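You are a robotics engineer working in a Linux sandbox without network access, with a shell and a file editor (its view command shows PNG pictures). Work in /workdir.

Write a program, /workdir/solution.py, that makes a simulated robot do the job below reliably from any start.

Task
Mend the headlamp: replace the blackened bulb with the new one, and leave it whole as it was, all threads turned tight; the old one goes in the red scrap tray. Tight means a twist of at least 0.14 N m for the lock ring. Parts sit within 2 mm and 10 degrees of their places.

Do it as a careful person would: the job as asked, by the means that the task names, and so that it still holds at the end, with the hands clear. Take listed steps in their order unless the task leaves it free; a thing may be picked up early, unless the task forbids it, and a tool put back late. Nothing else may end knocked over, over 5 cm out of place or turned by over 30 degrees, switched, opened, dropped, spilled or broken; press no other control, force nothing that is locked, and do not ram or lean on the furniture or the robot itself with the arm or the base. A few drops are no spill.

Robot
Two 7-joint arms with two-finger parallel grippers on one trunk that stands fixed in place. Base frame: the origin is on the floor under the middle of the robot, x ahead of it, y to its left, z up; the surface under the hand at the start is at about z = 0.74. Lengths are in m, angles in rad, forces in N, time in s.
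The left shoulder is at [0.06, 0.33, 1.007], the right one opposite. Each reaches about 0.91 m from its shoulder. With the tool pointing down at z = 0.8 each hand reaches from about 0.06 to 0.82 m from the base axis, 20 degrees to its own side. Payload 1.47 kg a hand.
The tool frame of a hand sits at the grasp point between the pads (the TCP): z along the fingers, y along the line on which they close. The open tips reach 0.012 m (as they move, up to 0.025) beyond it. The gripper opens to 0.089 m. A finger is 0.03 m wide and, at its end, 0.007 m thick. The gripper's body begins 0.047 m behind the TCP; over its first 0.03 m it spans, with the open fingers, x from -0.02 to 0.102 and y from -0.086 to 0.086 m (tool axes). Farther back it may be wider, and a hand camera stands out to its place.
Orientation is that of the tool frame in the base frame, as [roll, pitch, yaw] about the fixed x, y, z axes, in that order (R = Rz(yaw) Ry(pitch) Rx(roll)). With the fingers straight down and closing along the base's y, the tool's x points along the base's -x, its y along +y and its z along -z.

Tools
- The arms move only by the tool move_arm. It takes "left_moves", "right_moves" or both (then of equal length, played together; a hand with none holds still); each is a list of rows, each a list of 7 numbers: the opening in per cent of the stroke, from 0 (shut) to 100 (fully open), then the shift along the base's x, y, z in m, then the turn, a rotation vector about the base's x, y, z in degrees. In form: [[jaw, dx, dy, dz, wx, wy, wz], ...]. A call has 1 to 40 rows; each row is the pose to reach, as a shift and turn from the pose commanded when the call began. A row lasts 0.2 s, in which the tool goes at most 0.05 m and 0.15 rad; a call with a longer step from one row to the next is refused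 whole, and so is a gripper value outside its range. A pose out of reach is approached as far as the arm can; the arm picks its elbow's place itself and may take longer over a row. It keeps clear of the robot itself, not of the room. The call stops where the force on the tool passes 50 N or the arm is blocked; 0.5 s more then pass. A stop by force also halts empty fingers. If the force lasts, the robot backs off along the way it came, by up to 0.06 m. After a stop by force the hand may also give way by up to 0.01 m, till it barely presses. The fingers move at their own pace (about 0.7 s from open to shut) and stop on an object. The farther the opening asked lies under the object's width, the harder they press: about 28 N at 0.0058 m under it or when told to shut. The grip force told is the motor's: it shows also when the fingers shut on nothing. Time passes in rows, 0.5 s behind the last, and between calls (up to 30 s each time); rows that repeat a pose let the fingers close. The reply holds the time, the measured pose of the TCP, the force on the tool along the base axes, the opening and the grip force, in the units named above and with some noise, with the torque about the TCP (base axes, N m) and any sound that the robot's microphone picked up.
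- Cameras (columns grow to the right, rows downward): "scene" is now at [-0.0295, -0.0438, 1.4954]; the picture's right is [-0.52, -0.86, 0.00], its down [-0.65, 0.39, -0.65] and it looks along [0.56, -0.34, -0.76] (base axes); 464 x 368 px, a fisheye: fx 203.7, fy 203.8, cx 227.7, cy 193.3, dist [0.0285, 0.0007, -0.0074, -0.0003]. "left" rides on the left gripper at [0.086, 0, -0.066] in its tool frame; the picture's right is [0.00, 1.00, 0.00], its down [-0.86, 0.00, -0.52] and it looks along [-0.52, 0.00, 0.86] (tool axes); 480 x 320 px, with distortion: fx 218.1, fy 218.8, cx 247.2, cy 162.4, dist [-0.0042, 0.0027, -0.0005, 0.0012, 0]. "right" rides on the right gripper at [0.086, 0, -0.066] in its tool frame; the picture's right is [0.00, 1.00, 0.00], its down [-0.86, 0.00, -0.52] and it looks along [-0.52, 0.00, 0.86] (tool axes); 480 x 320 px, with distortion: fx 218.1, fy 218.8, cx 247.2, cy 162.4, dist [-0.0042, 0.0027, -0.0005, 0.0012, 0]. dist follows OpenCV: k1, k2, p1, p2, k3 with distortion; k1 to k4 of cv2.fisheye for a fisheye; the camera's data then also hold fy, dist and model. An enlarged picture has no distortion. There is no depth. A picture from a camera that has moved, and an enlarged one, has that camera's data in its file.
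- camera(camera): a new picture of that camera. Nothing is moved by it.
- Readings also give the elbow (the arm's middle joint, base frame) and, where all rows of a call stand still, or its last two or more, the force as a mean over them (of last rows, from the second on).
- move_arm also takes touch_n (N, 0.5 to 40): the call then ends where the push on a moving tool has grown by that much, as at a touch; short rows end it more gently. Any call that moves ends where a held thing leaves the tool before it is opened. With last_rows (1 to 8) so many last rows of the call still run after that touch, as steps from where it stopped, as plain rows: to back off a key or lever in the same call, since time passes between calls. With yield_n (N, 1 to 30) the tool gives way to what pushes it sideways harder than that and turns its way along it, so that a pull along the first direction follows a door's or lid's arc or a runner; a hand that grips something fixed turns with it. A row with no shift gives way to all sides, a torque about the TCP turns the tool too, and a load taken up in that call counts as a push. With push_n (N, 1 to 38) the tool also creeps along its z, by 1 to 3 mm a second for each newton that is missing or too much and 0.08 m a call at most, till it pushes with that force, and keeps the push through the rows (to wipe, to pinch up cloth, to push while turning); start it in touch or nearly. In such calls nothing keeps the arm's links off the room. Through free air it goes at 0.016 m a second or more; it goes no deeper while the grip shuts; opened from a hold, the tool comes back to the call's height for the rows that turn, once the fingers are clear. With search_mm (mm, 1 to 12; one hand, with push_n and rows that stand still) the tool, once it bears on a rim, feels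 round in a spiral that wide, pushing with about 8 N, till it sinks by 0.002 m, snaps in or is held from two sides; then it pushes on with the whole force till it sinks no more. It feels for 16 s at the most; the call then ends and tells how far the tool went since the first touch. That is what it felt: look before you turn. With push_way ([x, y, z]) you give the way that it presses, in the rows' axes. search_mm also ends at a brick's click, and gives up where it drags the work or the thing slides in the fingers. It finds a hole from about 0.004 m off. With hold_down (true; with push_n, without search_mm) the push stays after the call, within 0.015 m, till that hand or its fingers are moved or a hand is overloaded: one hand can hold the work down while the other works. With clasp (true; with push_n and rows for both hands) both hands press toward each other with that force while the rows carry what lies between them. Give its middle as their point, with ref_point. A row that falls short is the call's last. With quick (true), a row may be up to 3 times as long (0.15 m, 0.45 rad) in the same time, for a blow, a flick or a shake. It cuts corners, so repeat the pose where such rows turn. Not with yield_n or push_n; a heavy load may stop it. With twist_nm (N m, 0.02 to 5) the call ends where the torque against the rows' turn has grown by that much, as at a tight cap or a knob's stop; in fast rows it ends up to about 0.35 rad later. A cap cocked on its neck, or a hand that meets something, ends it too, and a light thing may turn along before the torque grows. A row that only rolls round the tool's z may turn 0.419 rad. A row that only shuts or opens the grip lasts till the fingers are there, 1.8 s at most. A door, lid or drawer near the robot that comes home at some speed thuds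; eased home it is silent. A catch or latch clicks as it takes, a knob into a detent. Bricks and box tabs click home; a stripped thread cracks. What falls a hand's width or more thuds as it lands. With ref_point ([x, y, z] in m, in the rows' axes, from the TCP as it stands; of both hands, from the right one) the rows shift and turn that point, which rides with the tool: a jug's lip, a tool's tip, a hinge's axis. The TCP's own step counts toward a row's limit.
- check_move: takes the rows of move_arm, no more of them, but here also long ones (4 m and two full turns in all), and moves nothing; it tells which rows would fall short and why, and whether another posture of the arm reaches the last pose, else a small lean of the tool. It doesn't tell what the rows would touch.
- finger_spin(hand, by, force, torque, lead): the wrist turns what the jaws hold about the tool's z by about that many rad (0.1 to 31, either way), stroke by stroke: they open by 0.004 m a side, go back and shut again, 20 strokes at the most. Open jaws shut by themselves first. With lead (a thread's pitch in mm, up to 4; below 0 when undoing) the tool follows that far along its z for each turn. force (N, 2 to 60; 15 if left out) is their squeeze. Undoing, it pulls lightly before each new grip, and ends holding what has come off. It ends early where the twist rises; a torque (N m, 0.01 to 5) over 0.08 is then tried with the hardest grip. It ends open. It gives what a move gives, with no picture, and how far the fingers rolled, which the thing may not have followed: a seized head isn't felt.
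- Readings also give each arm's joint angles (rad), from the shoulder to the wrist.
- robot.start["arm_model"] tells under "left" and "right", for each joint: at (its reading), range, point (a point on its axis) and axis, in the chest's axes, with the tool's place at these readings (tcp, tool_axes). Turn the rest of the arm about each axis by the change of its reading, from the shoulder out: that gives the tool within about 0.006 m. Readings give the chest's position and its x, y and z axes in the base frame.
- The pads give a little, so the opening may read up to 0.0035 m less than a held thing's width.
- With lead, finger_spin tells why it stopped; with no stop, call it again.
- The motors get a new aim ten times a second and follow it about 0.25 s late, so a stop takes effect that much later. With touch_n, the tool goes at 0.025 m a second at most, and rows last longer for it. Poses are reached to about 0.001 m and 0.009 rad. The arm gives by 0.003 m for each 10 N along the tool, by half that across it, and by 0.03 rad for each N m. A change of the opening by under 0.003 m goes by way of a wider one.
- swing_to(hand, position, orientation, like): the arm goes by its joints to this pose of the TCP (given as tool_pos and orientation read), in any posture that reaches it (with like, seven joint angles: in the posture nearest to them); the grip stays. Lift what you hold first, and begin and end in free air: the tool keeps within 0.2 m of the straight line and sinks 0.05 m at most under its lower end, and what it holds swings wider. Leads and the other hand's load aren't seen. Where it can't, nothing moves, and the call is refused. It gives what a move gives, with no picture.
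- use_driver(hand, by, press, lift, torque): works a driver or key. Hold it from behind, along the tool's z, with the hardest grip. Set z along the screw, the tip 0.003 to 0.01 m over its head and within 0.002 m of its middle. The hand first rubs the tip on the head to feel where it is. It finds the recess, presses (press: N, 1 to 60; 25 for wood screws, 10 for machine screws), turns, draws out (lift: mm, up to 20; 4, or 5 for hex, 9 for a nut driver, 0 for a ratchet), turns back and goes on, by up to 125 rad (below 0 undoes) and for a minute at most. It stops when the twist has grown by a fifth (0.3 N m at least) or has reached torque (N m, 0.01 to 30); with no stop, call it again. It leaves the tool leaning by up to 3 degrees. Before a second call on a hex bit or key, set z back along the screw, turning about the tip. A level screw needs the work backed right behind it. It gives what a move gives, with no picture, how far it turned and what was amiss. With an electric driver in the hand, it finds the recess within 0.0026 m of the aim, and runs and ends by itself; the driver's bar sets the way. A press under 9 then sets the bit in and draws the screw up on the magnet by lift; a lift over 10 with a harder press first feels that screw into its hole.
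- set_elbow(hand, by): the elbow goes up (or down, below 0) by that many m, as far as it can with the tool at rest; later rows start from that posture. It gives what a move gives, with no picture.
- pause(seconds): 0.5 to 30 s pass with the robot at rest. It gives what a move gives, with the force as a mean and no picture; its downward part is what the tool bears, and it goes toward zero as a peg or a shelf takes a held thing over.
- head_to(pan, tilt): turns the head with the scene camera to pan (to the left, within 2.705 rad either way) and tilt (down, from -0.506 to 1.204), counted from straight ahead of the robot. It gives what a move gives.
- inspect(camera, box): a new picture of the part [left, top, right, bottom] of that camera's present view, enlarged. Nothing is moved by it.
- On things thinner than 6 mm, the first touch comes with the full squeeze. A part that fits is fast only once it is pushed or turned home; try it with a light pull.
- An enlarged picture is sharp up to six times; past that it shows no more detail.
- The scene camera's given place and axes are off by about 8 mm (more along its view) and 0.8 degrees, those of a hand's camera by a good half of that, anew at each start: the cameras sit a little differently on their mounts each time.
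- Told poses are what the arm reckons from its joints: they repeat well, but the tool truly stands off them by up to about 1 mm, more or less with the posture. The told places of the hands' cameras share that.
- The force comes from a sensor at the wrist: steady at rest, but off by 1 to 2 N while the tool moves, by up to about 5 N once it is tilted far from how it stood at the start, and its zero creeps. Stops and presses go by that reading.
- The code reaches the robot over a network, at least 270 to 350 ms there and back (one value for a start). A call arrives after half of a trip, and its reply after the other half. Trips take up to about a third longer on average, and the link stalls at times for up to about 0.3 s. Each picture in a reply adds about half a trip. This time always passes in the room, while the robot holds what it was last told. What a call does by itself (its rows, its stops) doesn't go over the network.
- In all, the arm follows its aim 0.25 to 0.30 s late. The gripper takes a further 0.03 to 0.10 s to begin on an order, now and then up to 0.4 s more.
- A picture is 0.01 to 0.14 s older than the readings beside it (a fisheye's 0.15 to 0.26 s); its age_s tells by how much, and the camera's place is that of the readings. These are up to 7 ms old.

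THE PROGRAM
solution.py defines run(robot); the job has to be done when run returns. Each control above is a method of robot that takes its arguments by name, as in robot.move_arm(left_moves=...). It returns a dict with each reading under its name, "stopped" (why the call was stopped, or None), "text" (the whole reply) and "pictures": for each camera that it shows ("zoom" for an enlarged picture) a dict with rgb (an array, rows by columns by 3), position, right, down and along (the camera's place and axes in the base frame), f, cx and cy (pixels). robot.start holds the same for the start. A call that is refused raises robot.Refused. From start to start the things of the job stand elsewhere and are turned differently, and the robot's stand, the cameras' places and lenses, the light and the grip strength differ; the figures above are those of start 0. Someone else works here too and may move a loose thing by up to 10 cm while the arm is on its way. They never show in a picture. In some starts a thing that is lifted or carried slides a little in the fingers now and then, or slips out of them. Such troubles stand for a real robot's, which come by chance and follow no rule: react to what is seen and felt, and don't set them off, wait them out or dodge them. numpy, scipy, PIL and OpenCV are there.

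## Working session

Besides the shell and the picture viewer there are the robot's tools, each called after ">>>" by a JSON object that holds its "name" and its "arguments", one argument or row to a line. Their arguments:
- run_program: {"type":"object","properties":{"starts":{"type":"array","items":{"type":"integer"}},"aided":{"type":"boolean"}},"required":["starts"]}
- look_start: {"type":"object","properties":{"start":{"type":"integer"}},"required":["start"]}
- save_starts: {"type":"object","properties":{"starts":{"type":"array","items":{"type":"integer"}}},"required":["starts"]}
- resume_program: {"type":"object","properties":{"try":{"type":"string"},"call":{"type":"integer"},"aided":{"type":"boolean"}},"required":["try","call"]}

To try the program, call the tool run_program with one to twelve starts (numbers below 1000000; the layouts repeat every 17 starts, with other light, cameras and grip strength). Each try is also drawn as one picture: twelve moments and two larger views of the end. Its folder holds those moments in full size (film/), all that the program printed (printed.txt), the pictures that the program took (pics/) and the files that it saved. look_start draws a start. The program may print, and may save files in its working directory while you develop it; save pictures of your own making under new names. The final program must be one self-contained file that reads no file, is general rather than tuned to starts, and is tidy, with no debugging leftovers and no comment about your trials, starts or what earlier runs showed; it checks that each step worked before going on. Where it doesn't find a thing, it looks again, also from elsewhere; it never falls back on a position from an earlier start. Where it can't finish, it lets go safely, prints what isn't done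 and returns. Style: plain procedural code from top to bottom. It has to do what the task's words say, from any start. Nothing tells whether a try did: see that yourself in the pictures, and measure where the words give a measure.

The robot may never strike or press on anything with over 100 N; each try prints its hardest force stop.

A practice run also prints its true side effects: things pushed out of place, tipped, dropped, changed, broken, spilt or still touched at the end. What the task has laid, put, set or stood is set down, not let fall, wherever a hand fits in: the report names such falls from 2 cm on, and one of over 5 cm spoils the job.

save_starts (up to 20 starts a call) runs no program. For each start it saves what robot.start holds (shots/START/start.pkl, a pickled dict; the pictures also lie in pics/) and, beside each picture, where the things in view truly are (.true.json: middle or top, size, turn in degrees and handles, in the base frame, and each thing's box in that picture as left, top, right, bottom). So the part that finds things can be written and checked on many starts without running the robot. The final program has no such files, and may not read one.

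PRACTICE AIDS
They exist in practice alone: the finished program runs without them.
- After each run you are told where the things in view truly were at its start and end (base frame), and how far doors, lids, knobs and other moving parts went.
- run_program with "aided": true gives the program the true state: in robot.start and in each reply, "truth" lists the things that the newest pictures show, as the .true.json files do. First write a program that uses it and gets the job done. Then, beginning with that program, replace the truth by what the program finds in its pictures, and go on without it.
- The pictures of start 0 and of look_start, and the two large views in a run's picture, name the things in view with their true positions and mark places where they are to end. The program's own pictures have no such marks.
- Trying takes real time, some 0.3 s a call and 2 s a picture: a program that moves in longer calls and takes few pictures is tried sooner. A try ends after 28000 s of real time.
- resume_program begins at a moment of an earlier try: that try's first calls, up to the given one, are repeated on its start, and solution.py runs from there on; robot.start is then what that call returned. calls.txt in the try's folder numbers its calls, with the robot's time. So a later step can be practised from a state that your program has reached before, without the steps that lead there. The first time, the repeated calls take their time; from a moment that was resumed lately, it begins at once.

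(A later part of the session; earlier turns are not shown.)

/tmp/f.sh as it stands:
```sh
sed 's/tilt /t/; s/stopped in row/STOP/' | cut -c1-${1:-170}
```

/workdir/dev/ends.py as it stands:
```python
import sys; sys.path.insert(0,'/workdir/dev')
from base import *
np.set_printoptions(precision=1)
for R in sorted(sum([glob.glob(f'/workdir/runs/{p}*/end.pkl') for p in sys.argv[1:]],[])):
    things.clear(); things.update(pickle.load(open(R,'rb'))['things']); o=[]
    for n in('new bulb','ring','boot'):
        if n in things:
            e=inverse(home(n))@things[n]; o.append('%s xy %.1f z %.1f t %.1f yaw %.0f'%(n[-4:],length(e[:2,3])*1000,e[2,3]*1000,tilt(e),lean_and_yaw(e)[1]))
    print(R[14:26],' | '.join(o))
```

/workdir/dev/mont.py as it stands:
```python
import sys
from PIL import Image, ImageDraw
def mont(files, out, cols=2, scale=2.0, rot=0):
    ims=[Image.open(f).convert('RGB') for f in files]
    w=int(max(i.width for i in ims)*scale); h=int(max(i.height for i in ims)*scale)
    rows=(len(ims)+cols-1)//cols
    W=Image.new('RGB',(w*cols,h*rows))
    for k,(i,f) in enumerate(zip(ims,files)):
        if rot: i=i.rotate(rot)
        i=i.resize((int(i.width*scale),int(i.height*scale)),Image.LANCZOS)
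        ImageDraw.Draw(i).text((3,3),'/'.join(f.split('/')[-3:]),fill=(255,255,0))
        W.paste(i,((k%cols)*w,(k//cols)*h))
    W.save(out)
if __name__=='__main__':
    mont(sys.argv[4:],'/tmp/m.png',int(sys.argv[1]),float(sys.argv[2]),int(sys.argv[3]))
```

>>> {"name": "run_program", "arguments": {
  "starts": [85,102,94,111,73,90,79,65,67,72,69,64]
}}

```text
start 85: the program ran to its end; ended at 928 s after 359 calls; force stops 0; side effects: none; picture: runs/039_start85/film.png
truly, at the start (base frame, m): new bulb middle [0.558, -0.003, 0.764], turned 21.0 degrees; rubber boot middle [0.66, -0.05, 0.859], turned -90.0 degrees; scrap top [0.66, -0.32, 0.744], turned -90.0 degrees; yellow marked input gear middle [0.34, 0.09, 0.748], turned -102.0 degrees
truly, at the end (base frame, m): new bulb middle [0.657, -0.05, 0.842], turned -89.0 degrees; rubber boot middle [0.66, -0.05, 0.859], turned -90.0 degrees; blackened bulb middle [0.657, -0.319, 0.755], turned -31.0 degrees; scrap top [0.66, -0.32, 0.744], turned -90.0 degrees; red scrap tray middle [0.66, -0.32, 0.755], turned -90.0 degrees
Setback: the fingers did not close on the new bulb
The lamp is mended; the lock ring was turned to 0.21 N m.

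start 102: the program ran to its end; ended at 913 s after 357 calls; force stops 0; side effects: none; picture: runs/039_start102/film.png
truly, at the start (base frame, m): new bulb middle [0.558, -0.003, 0.764], turned 21.0 degrees; rubber boot middle [0.66, -0.05, 0.859], turned -90.0 degrees; scrap top [0.66, -0.32, 0.744], turned -90.0 degrees; yellow marked input gear middle [0.34, 0.09, 0.748], turned -102.0 degrees; red scrap tray middle [0.66, -0.32, 0.755], turned -90.0 degrees
truly, at the end (base frame, m): new bulb middle [0.657, -0.05, 0.842], turned -90.0 degrees; rubber boot middle [0.66, -0.05, 0.859], turned -92.0 degrees; blackened bulb middle [0.648, -0.317, 0.755], turned -26.0 degrees; scrap top [0.66, -0.32, 0.744], turned -90.0 degrees; red scrap tray middle [0.66, -0.32, 0.755], turned -90.0 degrees
The lamp is mended; the lock ring was turned to 0.20 N m.

start 94: the program ran to its end; ended at 875 s after 358 calls; force stops 0; side effects: none; picture: runs/039_start94/film.png
truly, at the start (base frame, m): new bulb middle [0.78, 0.283, 0.751], turned 76.0 degrees; rubber boot middle [0.66, 0.05, 0.859], turned -90.0 degrees; scrap top [0.66, -0.22, 0.744], turned -90.0 degrees; yellow marked input gear middle [0.34, 0.19, 0.748], turned -102.0 degrees; bulb block middle [0.674, 0.34, 0.765], turned -86.0 degrees
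truly, at the end (base frame, m): new bulb middle [0.657, 0.05, 0.842], turned -90.0 degrees; rubber boot middle [0.66, 0.05, 0.859], turned -90.0 degrees; blackened bulb middle [0.657, -0.222, 0.755], turned -149.0 degrees; scrap top [0.66, -0.22, 0.744], turned -90.0 degrees; bulb block middle [0.674, 0.34, 0.765], turned -86.0 degrees; yellow marked input gear middle [0.34, 0.19, 0.748], turned -102.0 degrees
The lamp is mended; the lock ring was turned to 0.21 N m.

start 111: the program ran to its end; ended at 1026 s after 447 calls; force stops 0; side effects: none; picture: runs/039_start111/film.png
truly, at the start (base frame, m): new bulb middle [0.78, 0.284, 0.751], turned 76.0 degrees; rubber boot middle [0.66, 0.05, 0.859], turned -90.0 degrees; scrap top [0.66, -0.22, 0.744], turned -90.0 degrees; yellow marked input gear middle [0.34, 0.19, 0.748], turned -102.0 degrees
truly, at the end (base frame, m): new bulb middle [0.657, 0.05, 0.842], turned -90.0 degrees; rubber boot middle [0.66, 0.05, 0.859], turned -90.0 degrees; blackened bulb middle [0.659, -0.223, 0.755], turned -148.0 degrees; scrap top [0.66, -0.22, 0.744], turned -90.0 degrees; bulb block middle [0.674, 0.341, 0.765], turned -86.0 degrees; yellow marked input gear middle [0.34, 0.19, 0.748], turned -102.0 degrees
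Setback: the new bulb has slipped out of the fingers
The lamp is mended; the lock ring was turned to 0.20 N m.

start 73: the program ran to its end; ended at 798 s after 316 calls; force stops 0; side effects: none; picture: runs/039_start73/film.png
truly, at the start (base frame, m): new bulb middle [0.704, 0.083, 0.775], turned 157.0 degrees; rubber boot middle [0.66, -0.05, 0.859], turned -90.0 degrees; scrap top [0.66, -0.32, 0.744], turned -90.0 degrees; yellow marked input gear middle [0.34, 0.09, 0.748], turned -102.0 degrees; red scrap tray middle [0.66, -0.32, 0.755], turned -90.0 degrees
truly, at the end (base frame, m): new bulb middle [0.657, -0.05, 0.842], turned -89.0 degrees; rubber boot middle [0.66, -0.05, 0.859], turned -90.0 degrees; blackened bulb middle [0.654, -0.315, 0.755], turned -28.0 degrees; scrap top [0.66, -0.32, 0.744], turned -90.0 degrees; red scrap tray middle [0.66, -0.32, 0.755], turned -90.0 degrees
Setback: the boot is no longer where it was
The lamp is mended; the lock ring was turned to 0.23 N m.

start 90: the program ran to its end; ended at 864 s after 355 calls; force stops 0; side effects: none; picture: runs/039_start90/film.png
truly, at the start (base frame, m): new bulb middle [0.704, 0.083, 0.775], turned 157.0 degrees; rubber boot middle [0.66, -0.05, 0.859], turned -90.0 degrees; scrap top [0.66, -0.32, 0.744], turned -90.0 degrees; yellow marked input gear middle [0.34, 0.09, 0.748], turned -102.0 degrees; bulb block middle [0.7, 0.2, 0.765], turned -90.0 degrees; red scrap tray middle [0.66, -0.32, 0.755], turned -90.0 degrees
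truly, at the end (base frame, m): new bulb middle [0.657, -0.05, 0.842], turned -91.0 degrees; rubber boot middle [0.66, -0.05, 0.859], turned -90.0 degrees; blackened bulb middle [0.657, -0.314, 0.755], turned -26.0 degrees; scrap top [0.66, -0.32, 0.744], turned -90.0 degrees; red scrap tray middle [0.66, -0.32, 0.755], turned -90.0 degrees
The lamp is mended; the lock ring was turned to 0.19 N m.

start 79: the program ran to its end; ended at 785 s after 296 calls; force stops 0; side effects: none; picture: runs/039_start79/film.png
truly, at the start (base frame, m): new bulb middle [0.548, 0.168, 0.775], turned -153.0 degrees; rubber boot middle [0.66, 0.15, 0.859], turned -90.0 degrees; scrap top [0.66, -0.12, 0.744], turned -90.0 degrees; yellow marked input gear middle [0.34, 0.29, 0.748], turned -102.0 degrees
truly, at the end (base frame, m): new bulb middle [0.657, 0.15, 0.842], turned -89.0 degrees; rubber boot middle [0.66, 0.15, 0.859], turned -90.0 degrees; blackened bulb middle [0.665, -0.124, 0.755], turned -154.0 degrees; scrap top [0.66, -0.12, 0.744], turned -90.0 degrees; yellow marked input gear middle [0.34, 0.29, 0.748], turned -102.0 degrees; bulb block middle [0.7, 0.4, 0.765], turned -90.0 degrees
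The lamp is mended; the lock ring was turned to 0.22 N m.

start 65: the program ran to its end; ended at 736 s after 306 calls; force stops 0; side effects: none; picture: runs/039_start65/film.png
truly, at the start (base frame, m): new bulb middle [0.509, 0.168, 0.775], turned 125.0 degrees; rubber boot middle [0.66, -0.05, 0.859], turned -90.0 degrees; scrap top [0.66, -0.32, 0.744], turned -90.0 degrees; yellow marked input gear middle [0.34, 0.09, 0.748], turned -102.0 degrees; red scrap tray middle [0.66, -0.32, 0.755], turned -90.0 degrees
truly, at the end (base frame, m): new bulb middle [0.657, -0.05, 0.842], turned -91.0 degrees; rubber boot middle [0.66, -0.05, 0.859], turned -90.0 degrees; blackened bulb middle [0.656, -0.318, 0.755], turned -30.0 degrees; scrap top [0.66, -0.32, 0.744], turned -90.0 degrees; red scrap tray middle [0.66, -0.32, 0.755], turned -90.0 degrees
The lamp is mended; the lock ring was turned to 0.22 N m.

start 67: the program ran to its end; ended at 814 s after 312 calls; force stops 0; side effects: none; picture: runs/039_start67/film.png
truly, at the start (base frame, m): new bulb middle [0.649, 0.245, 0.775], turned 14.0 degrees; rubber boot middle [0.66, 0.1, 0.859], turned -90.0 degrees; scrap top [0.66, -0.17, 0.744], turned -90.0 degrees; yellow marked input gear middle [0.34, 0.24, 0.748], turned -102.0 degrees; red scrap tray middle [0.66, -0.17, 0.755], turned -90.0 degrees; bulb block middle [0.7, 0.35, 0.765], turned -90.0 degrees
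truly, at the end (base frame, m): new bulb middle [0.657, 0.1, 0.842], turned -90.0 degrees; rubber boot middle [0.66, 0.1, 0.859], turned -85.0 degrees; blackened bulb middle [0.661, -0.174, 0.756], turned -152.0 degrees; scrap top [0.66, -0.17, 0.744], turned -90.0 degrees; yellow marked input gear middle [0.34, 0.24, 0.748], turned -102.0 degrees; bulb block middle [0.7, 0.35, 0.765], turned -90.0 degrees
The lamp is mended; the lock ring was turned to 0.20 N m.

start 72: the program ran to its end; ended at 849 s after 326 calls; force stops 0; side effects: none; picture: runs/039_start72/film.png
truly, at the start (base frame, m): new bulb middle [0.605, 0.305, 0.775], turned -93.0 degrees; rubber boot middle [0.66, 0.1, 0.859], turned -90.0 degrees; scrap top [0.66, -0.17, 0.744], turned -90.0 degrees; red scrap tray middle [0.66, -0.17, 0.755], turned -90.0 degrees; yellow marked input gear middle [0.34, 0.24, 0.748], turned -102.0 degrees
truly, at the end (base frame, m): new bulb middle [0.657, 0.1, 0.842], turned -91.0 degrees; rubber boot middle [0.66, 0.1, 0.859], turned -90.0 degrees; blackened bulb middle [0.661, -0.175, 0.755], turned -145.0 degrees; scrap top [0.66, -0.17, 0.744], turned -90.0 degrees; yellow marked input gear middle [0.34, 0.24, 0.748], turned -102.0 degrees; bulb block middle [0.7, 0.35, 0.765], turned -90.0 degrees
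Setback: the ring is no longer where it was
The lamp is mended; the lock ring was turned to 0.22 N m.

start 69: the program ran to its end; ended at 872 s after 344 calls; force stops 0; side effects: none; picture: runs/039_start69/film.png
truly, at the start (base frame, m): new bulb middle [0.677, 0.079, 0.775], turned 91.0 degrees; rubber boot middle [0.66, -0.05, 0.859], turned -90.0 degrees; scrap top [0.66, -0.32, 0.744], turned -90.0 degrees; yellow marked input gear middle [0.34, 0.09, 0.748], turned -102.0 degrees; red scrap tray middle [0.66, -0.32, 0.755], turned -90.0 degrees
truly, at the end (base frame, m): new bulb middle [0.657, -0.05, 0.842], turned -90.0 degrees; rubber boot middle [0.66, -0.05, 0.859], turned -92.0 degrees; blackened bulb middle [0.65, -0.314, 0.755], turned -30.0 degrees; scrap top [0.66, -0.32, 0.744], turned -90.0 degrees; red scrap tray middle [0.66, -0.32, 0.755], turned -90.0 degrees
Setback: the boot is no longer where it was
The lamp is mended; the lock ring was turned to 0.20 N m.

start 64: the program ran to its end; ended at 801 s after 316 calls; force stops 0; side effects: none; picture: runs/039_start64/film.png
truly, at the start (base frame, m): new bulb middle [0.633, 0.107, 0.775], turned 171.0 degrees; rubber boot middle [0.66, 0.0, 0.859], turned -90.0 degrees; scrap top [0.66, -0.27, 0.744], turned -90.0 degrees; yellow marked input gear middle [0.34, 0.14, 0.748], turned -102.0 degrees; bulb block middle [0.7, 0.25, 0.765], turned -90.0 degrees; red scrap tray middle [0.66, -0.27, 0.755], turned -90.0 degrees
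truly, at the end (base frame, m): new bulb middle [0.657, 0.0, 0.842], turned -90.0 degrees; rubber boot middle [0.66, 0.0, 0.859], turned -90.0 degrees; blackened bulb middle [0.657, -0.267, 0.762], turned -32.0 degrees; scrap top [0.66, -0.27, 0.744], turned -90.0 degrees; red scrap tray middle [0.66, -0.27, 0.755], turned -90.0 degrees
The lamp is mended; the lock ring was turned to 0.20 N m.
```

```bash
cd /workdir && cp final.py /tmp/final_039.py; cp -r src /tmp/src_v6; python3 dev/ends.py 039 2>&1 | tail -14 | cut -c1-200; for s in 85 102 94 111; do echo == $s; grep "  plan.*w \(18\|37\)\|!!\|LOCATE bulb\|swing\|like\|in hand\|  over\|> recover" runs/039_start$s/log.txt | sed -n '/plan/,$p' | /tmp/f.sh 160 | head -34 | tail -n +6; done
```

```text
039_start102 bulb xy 0.1 z 0.1 t 0.0 yaw 1 | ring xy 0.5 z -0.4 t 0.8 yaw 1 | boot xy 0.1 z -0.4 t 0.2 yaw -0
039_start111 bulb xy 0.3 z -1.0 t 0.2 yaw -0 | ring xy 0.3 z -0.8 t 0.5 yaw -1 | boot xy 0.5 z -1.6 t 0.3 yaw -0
039_start64/ bulb xy 0.2 z 0.4 t 0.3 yaw 0 | ring xy 0.2 z 0.8 t 0.2 yaw 0 | boot xy 0.4 z 0.5 t 0.1 yaw 0
039_start65/ bulb xy 0.1 z -0.2 t 0.0 yaw -1 | ring xy 0.1 z -0.2 t 0.0 yaw -1 | boot xy 0.0 z -0.1 t 0.1 yaw -0
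039_start67/ bulb xy 0.2 z -0.0 t 0.1 yaw -0 | ring xy 0.5 z 0.7 t 2.0 yaw 2 | boot xy 0.1 z -0.6 t 0.1 yaw -0
039_start69/ bulb xy 0.2 z -0.2 t 0.1 yaw -0 | ring xy 0.0 z -0.3 t 0.1 yaw 2 | boot xy 0.1 z -0.4 t 0.1 yaw -0
039_start72/ bulb xy 0.4 z 0.3 t 0.2 yaw -1 | ring xy 0.3 z 0.3 t 0.5 yaw -1 | boot xy 0.2 z -0.5 t 0.3 yaw -0
039_start73/ bulb xy 0.2 z 0.0 t 0.2 yaw 1 | ring xy 0.1 z -0.2 t 0.1 yaw -1 | boot xy 0.2 z -0.3 t 0.2 yaw -0
039_start79/ bulb xy 0.3 z 0.2 t 0.3 yaw 1 | ring xy 0.3 z 0.2 t 0.4 yaw -0 | boot xy 0.1 z -0.2 t 0.3 yaw -0
039_start85/ bulb xy 0.1 z 0.2 t 0.4 yaw 1 | ring xy 0.4 z -0.1 t 0.6 yaw -3 | boot xy 0.1 z -0.3 t 0.3 yaw -0
039_start90/ bulb xy 0.1 z 0.2 t 0.1 yaw -2 | ring xy 0.1 z -0.0 t 0.3 yaw 1 | boot xy 0.2 z -0.6 t 0.1 yaw 0
039_start94/ bulb xy 0.2 z 0.1 t 0.2 yaw -1 | ring xy 0.1 z -0.4 t 0.8 yaw 1 | boot xy 0.3 z -0.4 t 0.2 yaw -0
== 85
 409.7 c173 LOCATE bulb 60 3 [ 656.4 -330.   758. ] t79.4@-105 yaw -162.1 sup 0.56  13.5s
 429.2 c175   plan right tool [558.7  -3.3 786. ] t24.1@167 yaw -27.5 slant 75 w 37 goal [383.1 -35.7 760.7] tilt 79.0@-140 yaw 160.0 21.9s
 455.4 c180 LOCATE bulb 1 1 [565.   -4.7 770.4] t52.1@-31 yaw -83.6 sup 0.60 moved [0.  0.1 0.1] [ 0.   0.2 -0.1] 0.7s
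 463.4 c184 !! grasp the fingers did not close on the new bulb
 463.4 c184 > recover right
 481.7 c196 LOCATE bulb 60 3 [583.8 -17.1 786.8] t4.6@122 yaw 65.3 sup 0.07  23.6s
 481.7 c196 LOCATE bulb 60 3 [563.3  -2.7 770.5] t52.1@-28 yaw -79.7 sup 0.43  21.0s
 481.7 c196   plan right tool [578.9 -10.8 799.7] t17.1@-26 yaw -29.3 slant 35 w 18 goal [659.5 -50.  851.8] tilt 0.0@0 yaw -119.4 13.7s
 524.1 c201 LOCATE bulb 1 1 [563.8  -2.5 770.5] t52.3@-28 yaw -79.7 sup 0.49 moved [0.5 0.1 0. ] [ 0.2  0.1 -0. ] 0.3s
 547.2 c213 LOCATE bulb 4 1 [659.5 -49.9 909.8] t1.5@-1 yaw -121.8 sup 0.50 moved [-0.3 -0.6 -0.5] [-0.1  1.7 -2.4] 1.2s
 547.2 c213   in hand [ -8.2  -0.4 -34.1] t35.5@3 yaw -52.0
 559.2 c218   over 4.4
 559.2 c219 LOCATE bulb 4 1 [660.4 -51.4 856. ] t0.4@175 yaw -120.5 sup 0.51 moved [ 0.1 -0.1  0. ] [ 0.1 -0.3  0.3] 1.4s
 559.2 c219   in hand [ -8.1  -0.3 -34.1] t35.4@2 yaw -51.8
 582.2 c230 LOCATE bulb 60 3 [659.8 -50.4 856.4] t0.2@53 yaw -120.2 sup 0.49  9.1s
 582.2 c230   plan right tool [659.9 -50.3 883.4] t0.2@53 yaw -70.2 slant 0 w 18 goal [659.5 -50.  851.8] tilt 0.0@0 yaw -179.4 21.2s
 611.4 c233 LOCATE bulb 1 1 [659.6 -50.2 856.4] t0.3@51 yaw -120.1 sup 0.57 moved [-0.2  0.2 -0. ] [-0.   0.1  0.1] 0.4s
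 627.3 c241 LOCATE bulb 4 1 [658.4 -50.8 907.6] t1.3@-102 yaw -179.4 sup 0.53 moved [-1.1 -1.  -2.1] [ 1.1 -0.2 -0.1] 1.9s
 627.3 c241   in hand [  1.4  -0.1 -29.6] t1.8@29 yaw -50.4
 639.5 c246   over 3.3
 639.5 c247 LOCATE bulb 4 1 [659.6 -50.5 854.9] t1.1@76 yaw -179.4 sup 0.65 moved [ 0.2 -0.   0.3] [-0.8 -0.1  0.6] 3.3s
 639.5 c247   in hand [  1.3   0.  -29.3] t1.1@16 yaw -49.8
 685.4 c263 LOCATE bulb 60 3 [659.5 -49.9 852. ] t0.4@4 yaw -178.5 sup 0.54  7.6s
 728.6 c276   in hand [ 0.5 -0.1 -9.4] t0.7@-151 yaw -70.2
 740.5 c281   over 2.8
 871.6 c331   in hand [  0.3  -0.1 -61.6] t0.3@112 yaw 130.3
 882.9 c335   over -0.3
== 102
 406.4 c173 LOCATE bulb 60 3 [ 648.1 -328.4  759.2] t79.5@-101 yaw -157.5 sup 0.58  21.9s
 426.5 c175   plan right tool [559.5  -4.1 786.8] t24.0@167 yaw -28.0 slant 75 w 37 goal [383.1 -35.7 760.7] tilt 79.0@-140 yaw 160.0 16.9s
 450.8 c180 LOCATE bulb 1 1 [566.2  -6.2 772.2] t52.1@-31 yaw -83.8 sup 0.63 moved [ 0.5 -0.7  0. ] [0.1 0.  0.1] 0.9s
 469.0 c188 LOCATE bulb 4 1 [386.6 -36.6 818.7] t79.5@-138 yaw 159.9 sup 0.69 moved [ 2.8 -1.   0.4] [2.2 1.  1.8] 1.6s
 469.0 c188   in hand [ -1.9   2.8 -15.8] t75.6@2 yaw -60.2
 481.8 c192   over -5.2
 500.3 c204 LOCATE bulb 60 3 [382.4 -35.3 754.8] t79.3@-140 yaw 163.1 sup 0.52  22.9s
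 500.3 c204   plan left tool [360.5 -49.7 773.6] t27.0@-164 yaw 45.2 slant 55 w 18 goal [659.9 -50.6 853.8] tilt 0.0@0 yaw 180.0 13.1s
 540.7 c210 LOCATE bulb 1 1 [381.4 -34.3 754.8] t79.4@-140 yaw 163.3 sup 0.52 moved [-1.  1. -0.] [ 0.2 -0.1  0.3] 0.3s
 562.0 c220 LOCATE bulb 4 1 [660.  -51.1 911.3] t1.8@50 yaw -176.8 sup 0.62 moved [ 0.4 -0.8 -0.5] [-1.5  1.3  3.4] 1.2s
 562.0 c220   in hand [ 15.5   0.1 -29. ] t53.0@-179 yaw 113.4
 574.4 c225   over 3.5
 574.4 c226 LOCATE bulb 4 1 [658.8 -52.1 848.9] t3.3@19 yaw 177.9 sup 0.61 moved [-1.8 -1.8 -8.4] [-1.3  2.8 -2.1] 1.4s
 574.4 c226   in hand [ 20.8   1.1 -36. ] t50.9@-176 yaw 112.3
 602.2 c237 LOCATE bulb 60 3 [659.7 -50.8 856.1] t6.7@56 yaw -179.9 sup 0.58  9.0s
 602.2 c237 LOCATE bulb 60 3 [659.7 -50.8 856.2] t6.6@56 yaw -179.9 sup 0.58  9.8s
 602.2 c237   plan right tool [659.9 -50.9 885.3] t1.5@-100 yaw -119.9 slant 8 w 18 goal [659.9 -50.6 853.8] tilt 0.0@0 yaw 180.0 10.9s
 638.6 c240 LOCATE bulb 1 1 [659.9 -50.9 856.2] t6.8@55 yaw 179.7 sup 0.70 moved [ 0.3 -0.1 -0. ] [-0.1  0.1 -0.4] 0.9s
 653.2 c248 LOCATE bulb 4 1 [659.9 -51.1 912. ] t1.1@-163 yaw 179.1 sup 0.60 moved [-0.2 -0.7 -0.2] [ 0.4 -1.1 -1. ] 1.3s
 653.2 c248   in hand [  1.    0.2 -29.1] t7.1@-174 yaw -60.8
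 666.0 c253   over 0.2
 666.0 c254 LOCATE bulb 4 1 [660.3 -51.3 853.4] t0.3@-24 yaw -180.0 sup 0.68 moved [-0.1 -0.2 -0.2] [-0.   0.3  0.2] 1.3s
 666.0 c254   in hand [  1.3   0.2 -29.3] t7.3@-176 yaw -60.6
 686.4 c263 LOCATE bulb 60 3 [659.9 -50.5 853.9] t0.0@12 yaw -179.4 sup 0.57  6.9s
 726.6 c278   in hand [ 0.3  0.1 -7.9] t0.5@157 yaw -70.0
 737.8 c283   over 5.0
 855.7 c329   in hand [  0.1   0.1 -61.3] t0.1@23 yaw 130.1
 867.0 c333   over -0.3
== 94
 416.5 c176 LOCATE bulb 60 3 [ 657.1 -210.9  757.6] t79.6@105 yaw 162.2 sup 0.51  23.5s
 435.4 c178   plan left tool [804.  285.9 774.8] t16.0@-167 yaw -177.7 slant 95 w 18 goal [561.4 229.5 754.8] tilt 79.0@-160 yaw 140.0 0.6s
 451.6 c184 LOCATE bulb 1 1 [789.9 286.2 754.9] t79.4@2 yaw -54.9 sup 0.60 moved [ 0.1 -0.1 -0. ] [-0.1  0.1 -0.1] 0.7s
 477.5 c196 LOCATE bulb 4 1 [562.7 230.9 811.3] t80.6@-161 yaw 138.3 sup 0.61 moved [ 1.3  0.7 -1.9] [ 1.1 -1.  -0.7] 3.2s
 477.5 c196   in hand [ 21.5  -0.2 -16.5] t96.4@179 yaw 118.4
 489.5 c200   over -0.7
 507.1 c212 LOCATE bulb 60 3 [560.1 229.7 754.9] t79.3@-159 yaw 143.6 sup 0.50  24.5s
 507.1 c212   plan left tool [532.8 220.  769.7] t54.3@-161 yaw -157.3 slant 25 w 18 goal [659.8  50.1 853.3] tilt 0.0@0 yaw -179.5 11.9s
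 536.1 c215 LOCATE bulb 1 1 [559.8 229.4 754.9] t79.1@-160 yaw 143.4 sup 0.46 moved [-0.4 -0.3 -0. ] [ 0.1  0.2 -0.2] 1.1s
 558.0 c225 LOCATE bulb 4 1 [659.7  49.  910.2] t1.6@-50 yaw 179.3 sup 0.57 moved [ 0.2 -0.9 -0.9] [ 1.2  0.9 -1.1] 1.2s
 558.0 c225   in hand [ -4.4  -0.2 -33.3] t25.6@2 yaw -61.1
 570.1 c230   over 3.6
 570.1 c231 LOCATE bulb 4 1 [659.2  49.6 856.7] t0.6@51 yaw 180.0 sup 0.67 moved [-0.  -0.1  0.1] [-0.5  0.2  0. ] 1.1s
 570.1 c231   in hand [ -4.3  -0.2 -33.3] t25.1@2 yaw -61.1
 622.4 c252 LOCATE bulb 60 3 [659.6  50.  853.4] t0.2@35 yaw 179.3 sup 0.59  14.0s
 667.3 c269   in hand [ 0.1 -0.  -9.6] t0.8@-170 yaw -0.1
 677.9 c274   over 10.0
 809.5 c325   in hand [ -0.7   0.1 -61.5] t0.2@-78 yaw -129.8
 821.1 c329   over -0.8
== 111
 398.7 c175 LOCATE bulb 60 3 [ 659.1 -212.8  759.6] t79.6@106 yaw 163.3 sup 0.54  22.9s
 421.2 c177   plan left tool [804.1 287.  775.5] t16.1@-167 yaw -177.5 slant 95 w 18 goal [481.4 -90.5 754.8] tilt 79.0@-160 yaw 140.0 3.2s
 437.0 c183 LOCATE bulb 1 1 [789.9 287.3 755.5] t79.4@2 yaw -54.7 sup 0.59 moved [ 0.1 -0.  -0. ] [-0.2  0.2  0.1] 1.3s
 466.0 c197 LOCATE bulb 4 1 [482.7 -89.1 811.2] t80.0@-160 yaw 139.2 sup 0.64 moved [ 1.2  0.8 -1.8] [ 0.8 -0.8 -0. ] 3.6s
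 466.0 c197   in hand [ 20.7   0.  -16.9] t96.1@-180 yaw 119.4
 476.7 c201   over 2.7
 500.2 c213 LOCATE bulb 60 3 [478.4 -90.3 755.7] t79.4@-160 yaw 142.7 sup 0.51  14.5s
 500.2 c213   plan left tool [451.  -99.6 770.4] t54.4@-162 yaw -158.2 slant 25 w 18 goal [660.2  51.1 853.8] tilt 0.0@0 yaw 179.8 6.5s
 542.0 c221 LOCATE bulb 1 1 [478.2 -89.3 755.7] t79.2@-160 yaw 143.0 sup 0.43 moved [-0.2  1.  -0. ] [-0.1  0.2  0.2] 1.4s
 554.6 c227 !! lift the new bulb has slipped out of the fingers
 554.6 c227 > recover left
 590.2 c247 LOCATE bulb 60 3 [470.5 -76.6 756.2] t78.9@173 yaw 117.3 sup 0.42  15.2s
 590.2 c247   plan left tool [441.9 -72.4 771.1] t54.0@171 yaw 176.0 slant 25 w 18 goal [660.2  51.1 853.8] tilt 0.0@0 yaw 179.8 4.5s
 632.0 c255 LOCATE bulb 1 1 [469.9 -75.3 756.2] t78.6@173 yaw 117.4 sup 0.42 moved [-0.5  1.3 -0.1] [0.  0.3 0.1] 0.3s
 661.6 c271 LOCATE bulb 4 1 [657.5  47.8 909. ] t3.9@63 yaw 177.4 sup 0.59 moved [-2.4 -2.9 -2.9] [-3.6  1.7 -2.5] 1.4s
 661.6 c271   in hand [ -2.2   0.  -36. ] t20.8@-1 yaw -62.5
 674.0 c276   over 3.1
 674.0 c277 LOCATE bulb 4 1 [660.2  50.7 856.2] t0.6@60 yaw -179.5 sup 0.71 moved [-0.  -0.   0.1] [-0.3  0.3  0.1] 1.5s
 674.0 c277   in hand [ -2.2  -0.  -35.9] t20.4@-0 yaw -62.4
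 735.2 c305 LOCATE bulb 60 3 [659.9  51.  852.8] t0.2@-8 yaw 179.4 sup 0.61  10.3s
 786.3 c326   in hand [ 0.9 -0.1 -9.7] t1.0@-167 yaw -0.2
 798.2 c331   over 1.1
 939.5 c397   in hand [  0.3  -0.5 -61.4] t0.6@59 yaw -129.6
 951.0 c401   over -1.8
```

```bash
cd /workdir && grep " c18[0-6] " runs/039_start85/log.txt | /tmp/f.sh 190; echo; grep " c18[1-8] " runs/039_start102/log.txt | /tmp/f.sh 190; echo; grep " c2\(19\|2[0-9]\) " runs/039_start111/log.txt | /tmp/f.sh 190; python3 dev/mont.py 2 1 0 runs/039_start85/fit_180_bulb.jpg runs/039_start102/fit_188_bulb.jpg runs/039_start111/fit_221_bulb.jpg runs/039_start102/fit_226_bulb.jpg
```

```text
 455.4 c180 LOCATE bulb 1 1 [565.   -4.7 770.4] t52.1@-31 yaw -83.6 sup 0.60 moved [0.  0.1 0.1] [ 0.   0.2 -0.1] 0.7s
 457.7 c181     r 3  [542.6   0.8 823.1] t24.0@168 yaw -27.6 q3 7 q5 -42 q6 32 q7 -81 roll 62 st 448 w 52.8 F [ 0.1 -1.2  1. ] Mz 0.070   
 460.5 c182     r 8 {'touch_n': 8} [558.7  -3.1 785.3] t24.0@166 yaw -27.5 q3 5 q5 -45 q6 30 q7 -79 roll 61 st 459 w 52.8 F [-0.2 -1.2  1. ] Mz 0.070   
 462.0 c183     r 3  [558.6  -3.2 786.3] t23.8@167 yaw -27.6 q3 6 q5 -45 q6 29 q7 -79 roll 61 st 458 w 52.8 F [-0.1 -1.   0.9] Mz 0.060   
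 463.4 c184     r 2  [557.6  -2.  788.9] t23.8@167 yaw -27.6 q3 6 q5 -45 q6 30 q7 -79 roll 61 st 458 w 29.3 F [-3.5 -1.1  6.2] Mz 0.010   
 463.4 c184 !! grasp the fingers did not close on the new bulb
 463.4 c184 > recover right
 465.7 c185     r 2  [557.3  -2.1 788.8] t23.8@167 yaw -27.6 q3 6 q5 -45 q6 30 q7 -79 roll 61 st 458 w 44.8 F [-0.1 -1.2  0.9] Mz 0.080   
 467.7 c186     r 6  [547.   -0.9 813.6] t23.8@167 yaw -27.6 q3 7 q5 -43 q6 32 q7 -80 roll 62 st 451 w 44.8 F [ 0.1 -1.2  0.9] Mz 0.060   
 467.7 c186 > find new bulb
 467.7 c186 > examine new bulb True

 453.1 c181     r 3  [543.8  -0.9 823.6] t23.6@168 yaw -28.0 q3 18 q5 -47 q6 35 q7 -78 roll 62 st 449 w 52.8 F [0.2 0.1 0.1] Mz -0.030   
 455.9 c182     r 8 {'touch_n': 8} [560.2  -4.8 786.9] t24.0@168 yaw -28.0 q3 15 q5 -52 q6 32 q7 -74 roll 61 st 457 w 52.8 F [-0.3  0.1  0.2] Mz -0.020   
 457.4 c183     r 3  [559.9  -4.8 786.8] t24.1@167 yaw -27.9 q3 15 q5 -52 q6 33 q7 -74 roll 61 st 458 w 52.8 F [-0.2 -0.1  0.1] Mz -0.010   
 459.0 c184     r 2  [560.1  -5.1 787. ] t23.7@166 yaw -27.9 q3 15 q5 -51 q6 33 q7 -75 roll 61 st 459 w 34.5 F [ 0.3 -0.3  2.6] Mz -0.040   
 459.0 c184 > lift right 20
 461.6 c185     r 9 {'touch_n': 20} [560.2  -4.6 798.7] t23.7@166 yaw -27.9 q3 16 q5 -50 q6 34 q7 -77 roll 61 st 460 w 34.5 F [-0.3  0.3 -0.3] Mz -0.040   
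 463.7 c186     r 6  [559.1  -5.8 845.1] t23.7@166 yaw -27.9 q3 19 q5 -45 q6 38 q7 -82 roll 61 st 460 w 34.5 F [-0.4  0.1 -0.3] Mz -0.030   
 469.0 c187     r 22  [382.6 -36.4 834.3] t3.9@-134 yaw -139.8 q3 19 q5 -2 q6 34 q7 3 roll 182 st 350 w 34.5 F [-0.4  0.2 -0.1] Mz -0.020   
 469.0 c187 > measure_in_hand right
 469.0 c188 LOCATE bulb 4 1 [386.6 -36.6 818.7] t79.5@-138 yaw 159.9 sup 0.69 moved [ 2.8 -1.   0.4] [2.2 1.  1.8] 1.6s
 469.0 c188   in hand [ -1.9   2.8 -15.8] t75.6@2 yaw -60.2
 469.0 c188 > lower right

 540.7 c219     l 0 {'hand': 'left', 'by': 0.2} [ 420.  -110.3  793.8] t54.5@-162 yaw -158.0 q3 165 q5 -63 q6 53 q7 138 roll 253 st 459 w 33.6 F [-0.1  0.9 -0.4] Mz -0.120   
 542.0 c220     l 0 {'seconds': 0.5} [ 420.1 -109.7  793.3] t54.5@-162 yaw -158.0 q3 165 q5 -63 q6 53 q7 138 roll 253 st 459 w 33.6 F [-0.3  0.5 -0.7] Mz -0.090   
 542.0 c221 LOCATE bulb 1 1 [478.2 -89.3 755.7] t79.2@-160 yaw 143.0 sup 0.43 moved [-0.2  1.  -0. ] [-0.1  0.2  0.2] 1.4s
 544.2 c222     l 3  [ 420.2 -109.1  794. ] t53.9@-162 yaw -158.0 q3 165 q5 -62 q6 53 q7 138 roll 253 st 459 w 33.6 F [ 0.3  0.3 -0.7] Mz -0.060   
 547.0 c223     l 8 {'touch_n': 8} [450.2 -98.6 770.7] t54.4@-162 yaw -158.1 q3 153 q5 -58 q6 44 q7 136 roll 250 st 464 w 33.6 F [-0.6  0.5 -0.4] Mz -0.110   
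 548.4 c224     l 3  [451.2 -98.6 770.6] t54.4@-162 yaw -158.1 q3 151 q5 -57 q6 43 q7 135 roll 250 st 464 w 33.6 F [-0.5  0.5 -0.3] Mz -0.110   
 549.8 c225     l 2  [451.1 -98.7 770.7] t54.4@-162 yaw -158.1 q3 151 q5 -57 q6 43 q7 135 roll 250 st 464 w 18.1 F [-0.5  0.5 -0.3] Mz -0.120   
 549.8 c225 > lift left 20
 552.5 c226     l 9 {'touch_n': 20} [451.1 -98.6 782.7] t54.4@-162 yaw -158.1 q3 151 q5 -56 q6 43 q7 134 roll 250 st 462 w 18.1 F [ 0.   0.5 -0.7] Mz -0.100   
 554.6 c227     l 6  [451.  -98.9 828.5] t54.4@-162 yaw -158.1 q3 150 q5 -56 q6 47 q7 130 roll 250 st 457 w 0.0 F [-0.1  0.9 -0.4] Mz -0.140 STOP 6 (left hand): the held thing left the tool;
 554.6 c227 !! lift the new bulb has slipped out of the fingers
 554.6 c227 > recover left
 556.0 c228     l 2  [451.  -98.9 828.4] t54.4@-162 yaw -158.1 q3 150 q5 -56 q6 47 q7 130 roll 250 st 457 w 16.0 F [-0.1  0.6  0. ] Mz -0.100   
 557.8 c229     l 5  [ 427.5 -106.6  845.5] t54.4@-162 yaw -158.1 q3 150 q5 -54 q6 50 q7 129 roll 252 st 454 w 16.0 F [ 0.1  0.6 -0.3] Mz -0.100   
 557.8 c229 > find new bulb
 557.8 c229 > examine new bulb True
```

View /tmp/m.png

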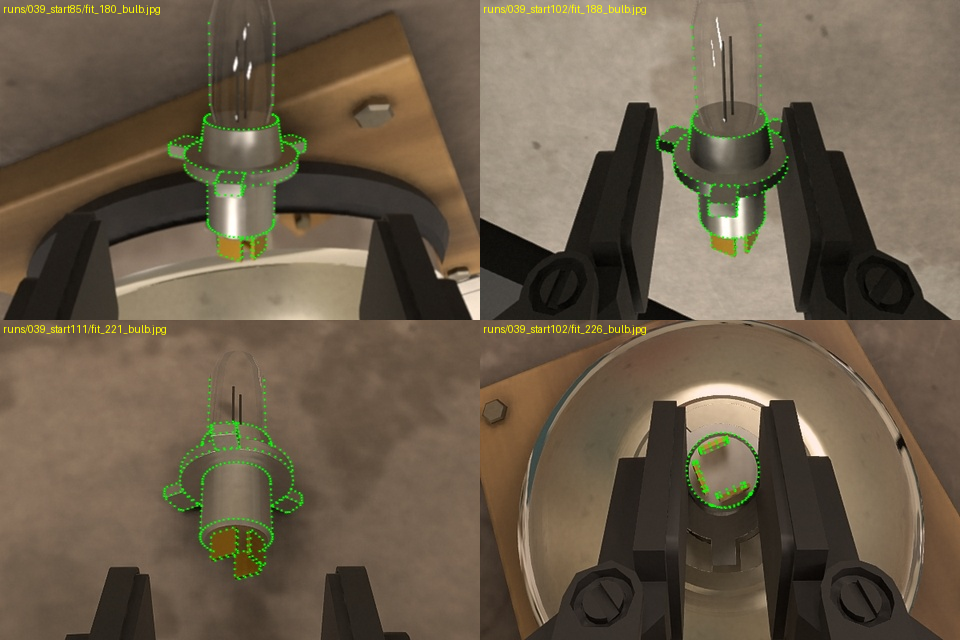

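```bash
cd /workdir && grep " c2\(1[3-9]\|3[0-9]\|4[89]\|5[0-4]\|6[0-9]\|70\) " runs/039_start111/log.txt | grep -v LOCATE | /tmp/f.sh 170; grep -c . runs/039_start111/calls.txt; sed -n 216,221p runs/039_start111/calls.txt | cut -c1-200; ls runs/039_start111/film
```

```text
 500.2 c213 > plan new bulb
 500.2 c213   plan left tool [451.  -99.6 770.4] t54.4@-162 yaw -158.2 slant 25 w 18 goal [660.2  51.1 853.8] tilt 0.0@0 yaw 179.8 6.5s
 500.2 c213 > grasp left new bulb
 527.5 c214     r 22  [ 399.9 -500.  1029.7] t0.2@-133 yaw -71.7 q3 -50 q5 -25 q6 79 q7 -112 roll 45 st 406 w 88.7 F [ 0.1  0.  -0.4] Mz -0.010   
 529.0 c215     r 0 {'hand': 'right', 'by': 0.2} [ 400.  -499.2 1030.6] t0.2@-133 yaw -71.7 q3 -30 q5 -12 q6 74 q7 -124 roll 45 st 407 w 88.7 F [ 0.2  0.1 -0.3] Mz -0.020
 530.3 c216     r 0 {'seconds': 0.5} [ 400.  -499.5 1030.8] t0.2@-133 yaw -71.7 q3 -30 q5 -12 q6 74 q7 -124 roll 45 st 407 w 88.7 F [ 0.2  0.1 -0.2] Mz -0.020   
 531.5 c217     l 2  [ 399.9  499.8 1030.1] t0.3@114 yaw 71.6 q3 -14 q5 -5 q6 74 q7 -131 roll 45 st 407 w 33.6 F [-0.2  0.1  0.4] Mz -0.030   
 538.3 c218     l 29  [ 420.3 -110.   793.4] t54.5@-162 yaw -157.9 q3 111 q5 21 q6 33 q7 86 roll 253 st 460 w 33.6 F [-0.6  0.8 -0.3] Mz -0.140   
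 540.7 c219     l 0 {'hand': 'left', 'by': 0.2} [ 420.  -110.3  793.8] t54.5@-162 yaw -158.0 q3 165 q5 -63 q6 53 q7 138 roll 253 st 459 w 33.6 F [-0.1  0.9 -0.4] Mz -0.12
 559.5 c230     l 3  [417.7 -94.3 865.7] t54.4@-162 yaw -158.1 q3 149 q5 -55 q6 52 q7 129 roll 252 st 439 w 16.0 F [ 0.2  0.6 -0.3] Mz -0.100   
 560.9 c231     l 0 {'hand': 'left', 'by': 0.2} [417.7 -94.4 865.9] t54.4@-162 yaw -158.1 q3 171 q5 -64 q6 59 q7 133 roll 252 st 439 w 16.0 F [-0.1  0.6 -0.4] Mz -0.100  
 562.2 c232     l 0 {'seconds': 0.5} [417.6 -94.3 865.5] t54.4@-162 yaw -158.1 q3 171 q5 -64 q6 59 q7 133 roll 252 st 439 w 16.0 F [-0.2  0.3 -0.3] Mz -0.070   
 568.8 c233     l 29  [ 396.1  497.9 1029.9] t0.2@64 yaw 71.6 q3 125 q5 -53 q6 106 q7 -86 roll 45 st 404 w 16.0 F [-0.4  0.  -0.2] Mz -0.030   
 570.7 c234     l 0 {'hand': 'left', 'by': 0.2} [ 396.7  497.4 1030.8] t0.1@-147 yaw 71.4 q3 142 q5 -16 q6 76 q7 -120 roll 45 st 404 w 16.0 F [ 0.2 -0.8 -0.1] Mz -0.030  
 572.0 c235     l 0 {'seconds': 0.5} [ 396.2  498.3 1030.3] t0.2@-169 yaw 71.5 q3 142 q5 -17 q6 76 q7 -120 roll 45 st 403 w 16.0 F [-0.1 -0.3  0. ] Mz -0.030   
 573.4 c236     l 3  [ 400.   500.1 1030.2] t0.3@1 yaw 71.5 q3 140 q5 -17 q6 76 q7 -120 roll 45 st 408 w 16.0 F [-0.2 -0.1  0.4] Mz -0.030   
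 574.6 c237     l 0 {'hand': 'left', 'by': 0.2} [ 399.8  500.1 1030. ] t0.3@1 yaw 71.5 q3 147 q5 -13 q6 75 q7 -123 roll 45 st 408 w 16.0 F [-0.1 -0.3  0.3] Mz -0.040   
 575.9 c238     l 0 {'seconds': 0.5} [ 399.8  500.2 1030.2] t0.3@1 yaw 71.5 q3 147 q5 -13 q6 75 q7 -123 roll 45 st 408 w 16.0 F [-0.1 -0.3  0.2] Mz -0.040   
 580.3 c239     r 17  [434.  -89.6 931.7] t0.3@-61 yaw -19.5 q3 -5 q5 0 q6 57 q7 -128 roll 52 st 407 w 88.7 F [-0.2 -0.1 -0.1] Mz -0.010   
 619.1 c248     r 22  [ 400.1 -500.2 1029.7] t0.1@147 yaw -71.7 q3 -48 q5 -24 q6 79 q7 -113 roll 45 st 406 w 88.7 F [-0.1  0.1 -0.3] Mz -0.010   
 620.7 c249     r 0 {'hand': 'right', 'by': 0.2} [ 400.1 -499.7 1029.8] t0.1@147 yaw -71.7 q3 -23 q5 -8 q6 74 q7 -127 roll 45 st 406 w 88.7 F [ 0.1  0.2 -0.3] Mz -0.010  
 622.0 c250     r 0 {'seconds': 0.5} [ 400.  -499.9 1030. ] t0.1@97 yaw -71.7 q3 -23 q5 -8 q6 74 q7 -127 roll 45 st 406 w 88.7 F [0.2 0.  0. ] Mz -0.010   
 623.4 c251     l 2  [ 399.9  500.1 1030.2] t0.3@1 yaw 71.5 q3 147 q5 -13 q6 75 q7 -123 roll 45 st 408 w 34.0 F [-0.1  0.3  0.1] Mz -0.030   
 629.4 c252     l 25  [410.  -67.1 794. ] t53.9@171 yaw 176.1 q3 151 q5 -104 q6 30 q7 156 roll 225 st 339 w 34.0 F [0.  0.7 0.2] Mz -0.110   
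 630.7 c253     l 0 {'hand': 'left', 'by': 0.2} [410.  -67.2 795. ] t53.9@171 yaw 176.1 q3 167 q5 -105 q6 36 q7 153 roll 225 st 339 w 34.0 F [ 0.   0.4 -0.4] Mz -0.080   
 632.0 c254     l 0 {'seconds': 0.5} [410.  -67.3 795. ] t53.9@171 yaw 176.1 q3 167 q5 -105 q6 36 q7 154 roll 225 st 339 w 34.0 F [-0.3  0.5 -0.3] Mz -0.090   
 642.6 c260     l 9 {'touch_n': 20} [441.8 -70.9 783.4] t53.9@171 yaw 176.1 q3 152 q5 -107 q6 28 q7 157 roll 222 st 360 w 18.1 F [ 0.5  0.4 -0.9] Mz -0.100   
 644.6 c261     l 6  [441.6 -70.1 829.4] t53.9@171 yaw 176.1 q3 149 q5 -101 q6 27 q7 148 roll 222 st 351 w 18.1 F [ 0.2  0.4 -0.3] Mz -0.080   
 647.5 c262     l 8  [375.8  -1.3 949.9] t53.9@171 yaw 176.1 q3 152 q5 -88 q6 45 q7 122 roll 223 st 262 w 18.1 F [ 0.2  0.4 -0.2] Mz -0.080   
 648.7 c263     l 0 {'hand': 'left', 'by': 0.2} [376.   -1.4 949.8] t53.9@171 yaw 176.1 q3 152 q5 -88 q6 45 q7 122 roll 222 st 262 w 18.1 F [ 0.1  0.1 -0.6] Mz -0.040   
 649.9 c264     l 0 {'seconds': 0.5} [376.   -1.4 949.9] t53.9@171 yaw 176.1 q3 152 q5 -88 q6 45 q7 122 roll 222 st 262 w 18.1 F [ 0.1  0.2 -0.4] Mz -0.060   
 654.9 c265     l 21  [638.6  71.2 949.1] t24.9@60 yaw -120.2 q3 131 q5 56 q6 95 q7 58 roll 264 st 602 w 17.7 F [-0.1  0.1  0.5] Mz -0.020   
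 656.4 c266     l 0 {'hand': 'left', 'by': 0.2} [638.5  71.2 949. ] t24.9@60 yaw -120.1 q3 153 q5 41 q6 88 q7 63 roll 264 st 602 w 17.7 F [0.1 0.5 0.3] Mz -0.030   
 657.6 c267     l 0 {'seconds': 0.5} [638.5  71.3 949. ] t24.9@60 yaw -120.2 q3 153 q5 41 q6 88 q7 63 roll 264 st 602 w 17.7 F [-0.1  0.1  0.4] Mz -0.030   
 659.1 c268     l 3  [664.2  59.1 942.7] t24.7@60 yaw -120.1 q3 150 q5 46 q6 93 q7 65 roll 264 st 628 w 17.7 F [0.  0.  0.7] Mz -0.020   
 660.3 c269     l 0 {'hand': 'left', 'by': 0.2} [664.1  58.9 942.9] t24.7@60 yaw -120.1 q3 160 q5 38 q6 91 q7 68 roll 264 st 628 w 17.7 F [-0.1 -0.3 -0.1] Mz -0.030   
 661.6 c270     l 0 {'seconds': 0.5} [664.1  59.  942.6] t24.7@60 yaw -120.1 q3 160 q5 38 q6 91 q7 68 roll 264 st 628 w 17.7 F [-0.1 -0.2  0.3] Mz -0.040   
 661.6 c270 > measure_in_hand left
447
216 530.3 s pause
217 531.5 s move_arm
218 538.3 s move_arm
219 540.7 s set_elbow
220 542.0 s pause
221 542.2 s inspect
00_0s.png
01_32s.png
02_61s.png
03_111s.png
04_163s.png
05_239s.png
06_318s.png
07_443s.png
08_619s.png
09_816s.png
10_906s.png
11_1026s.png
```

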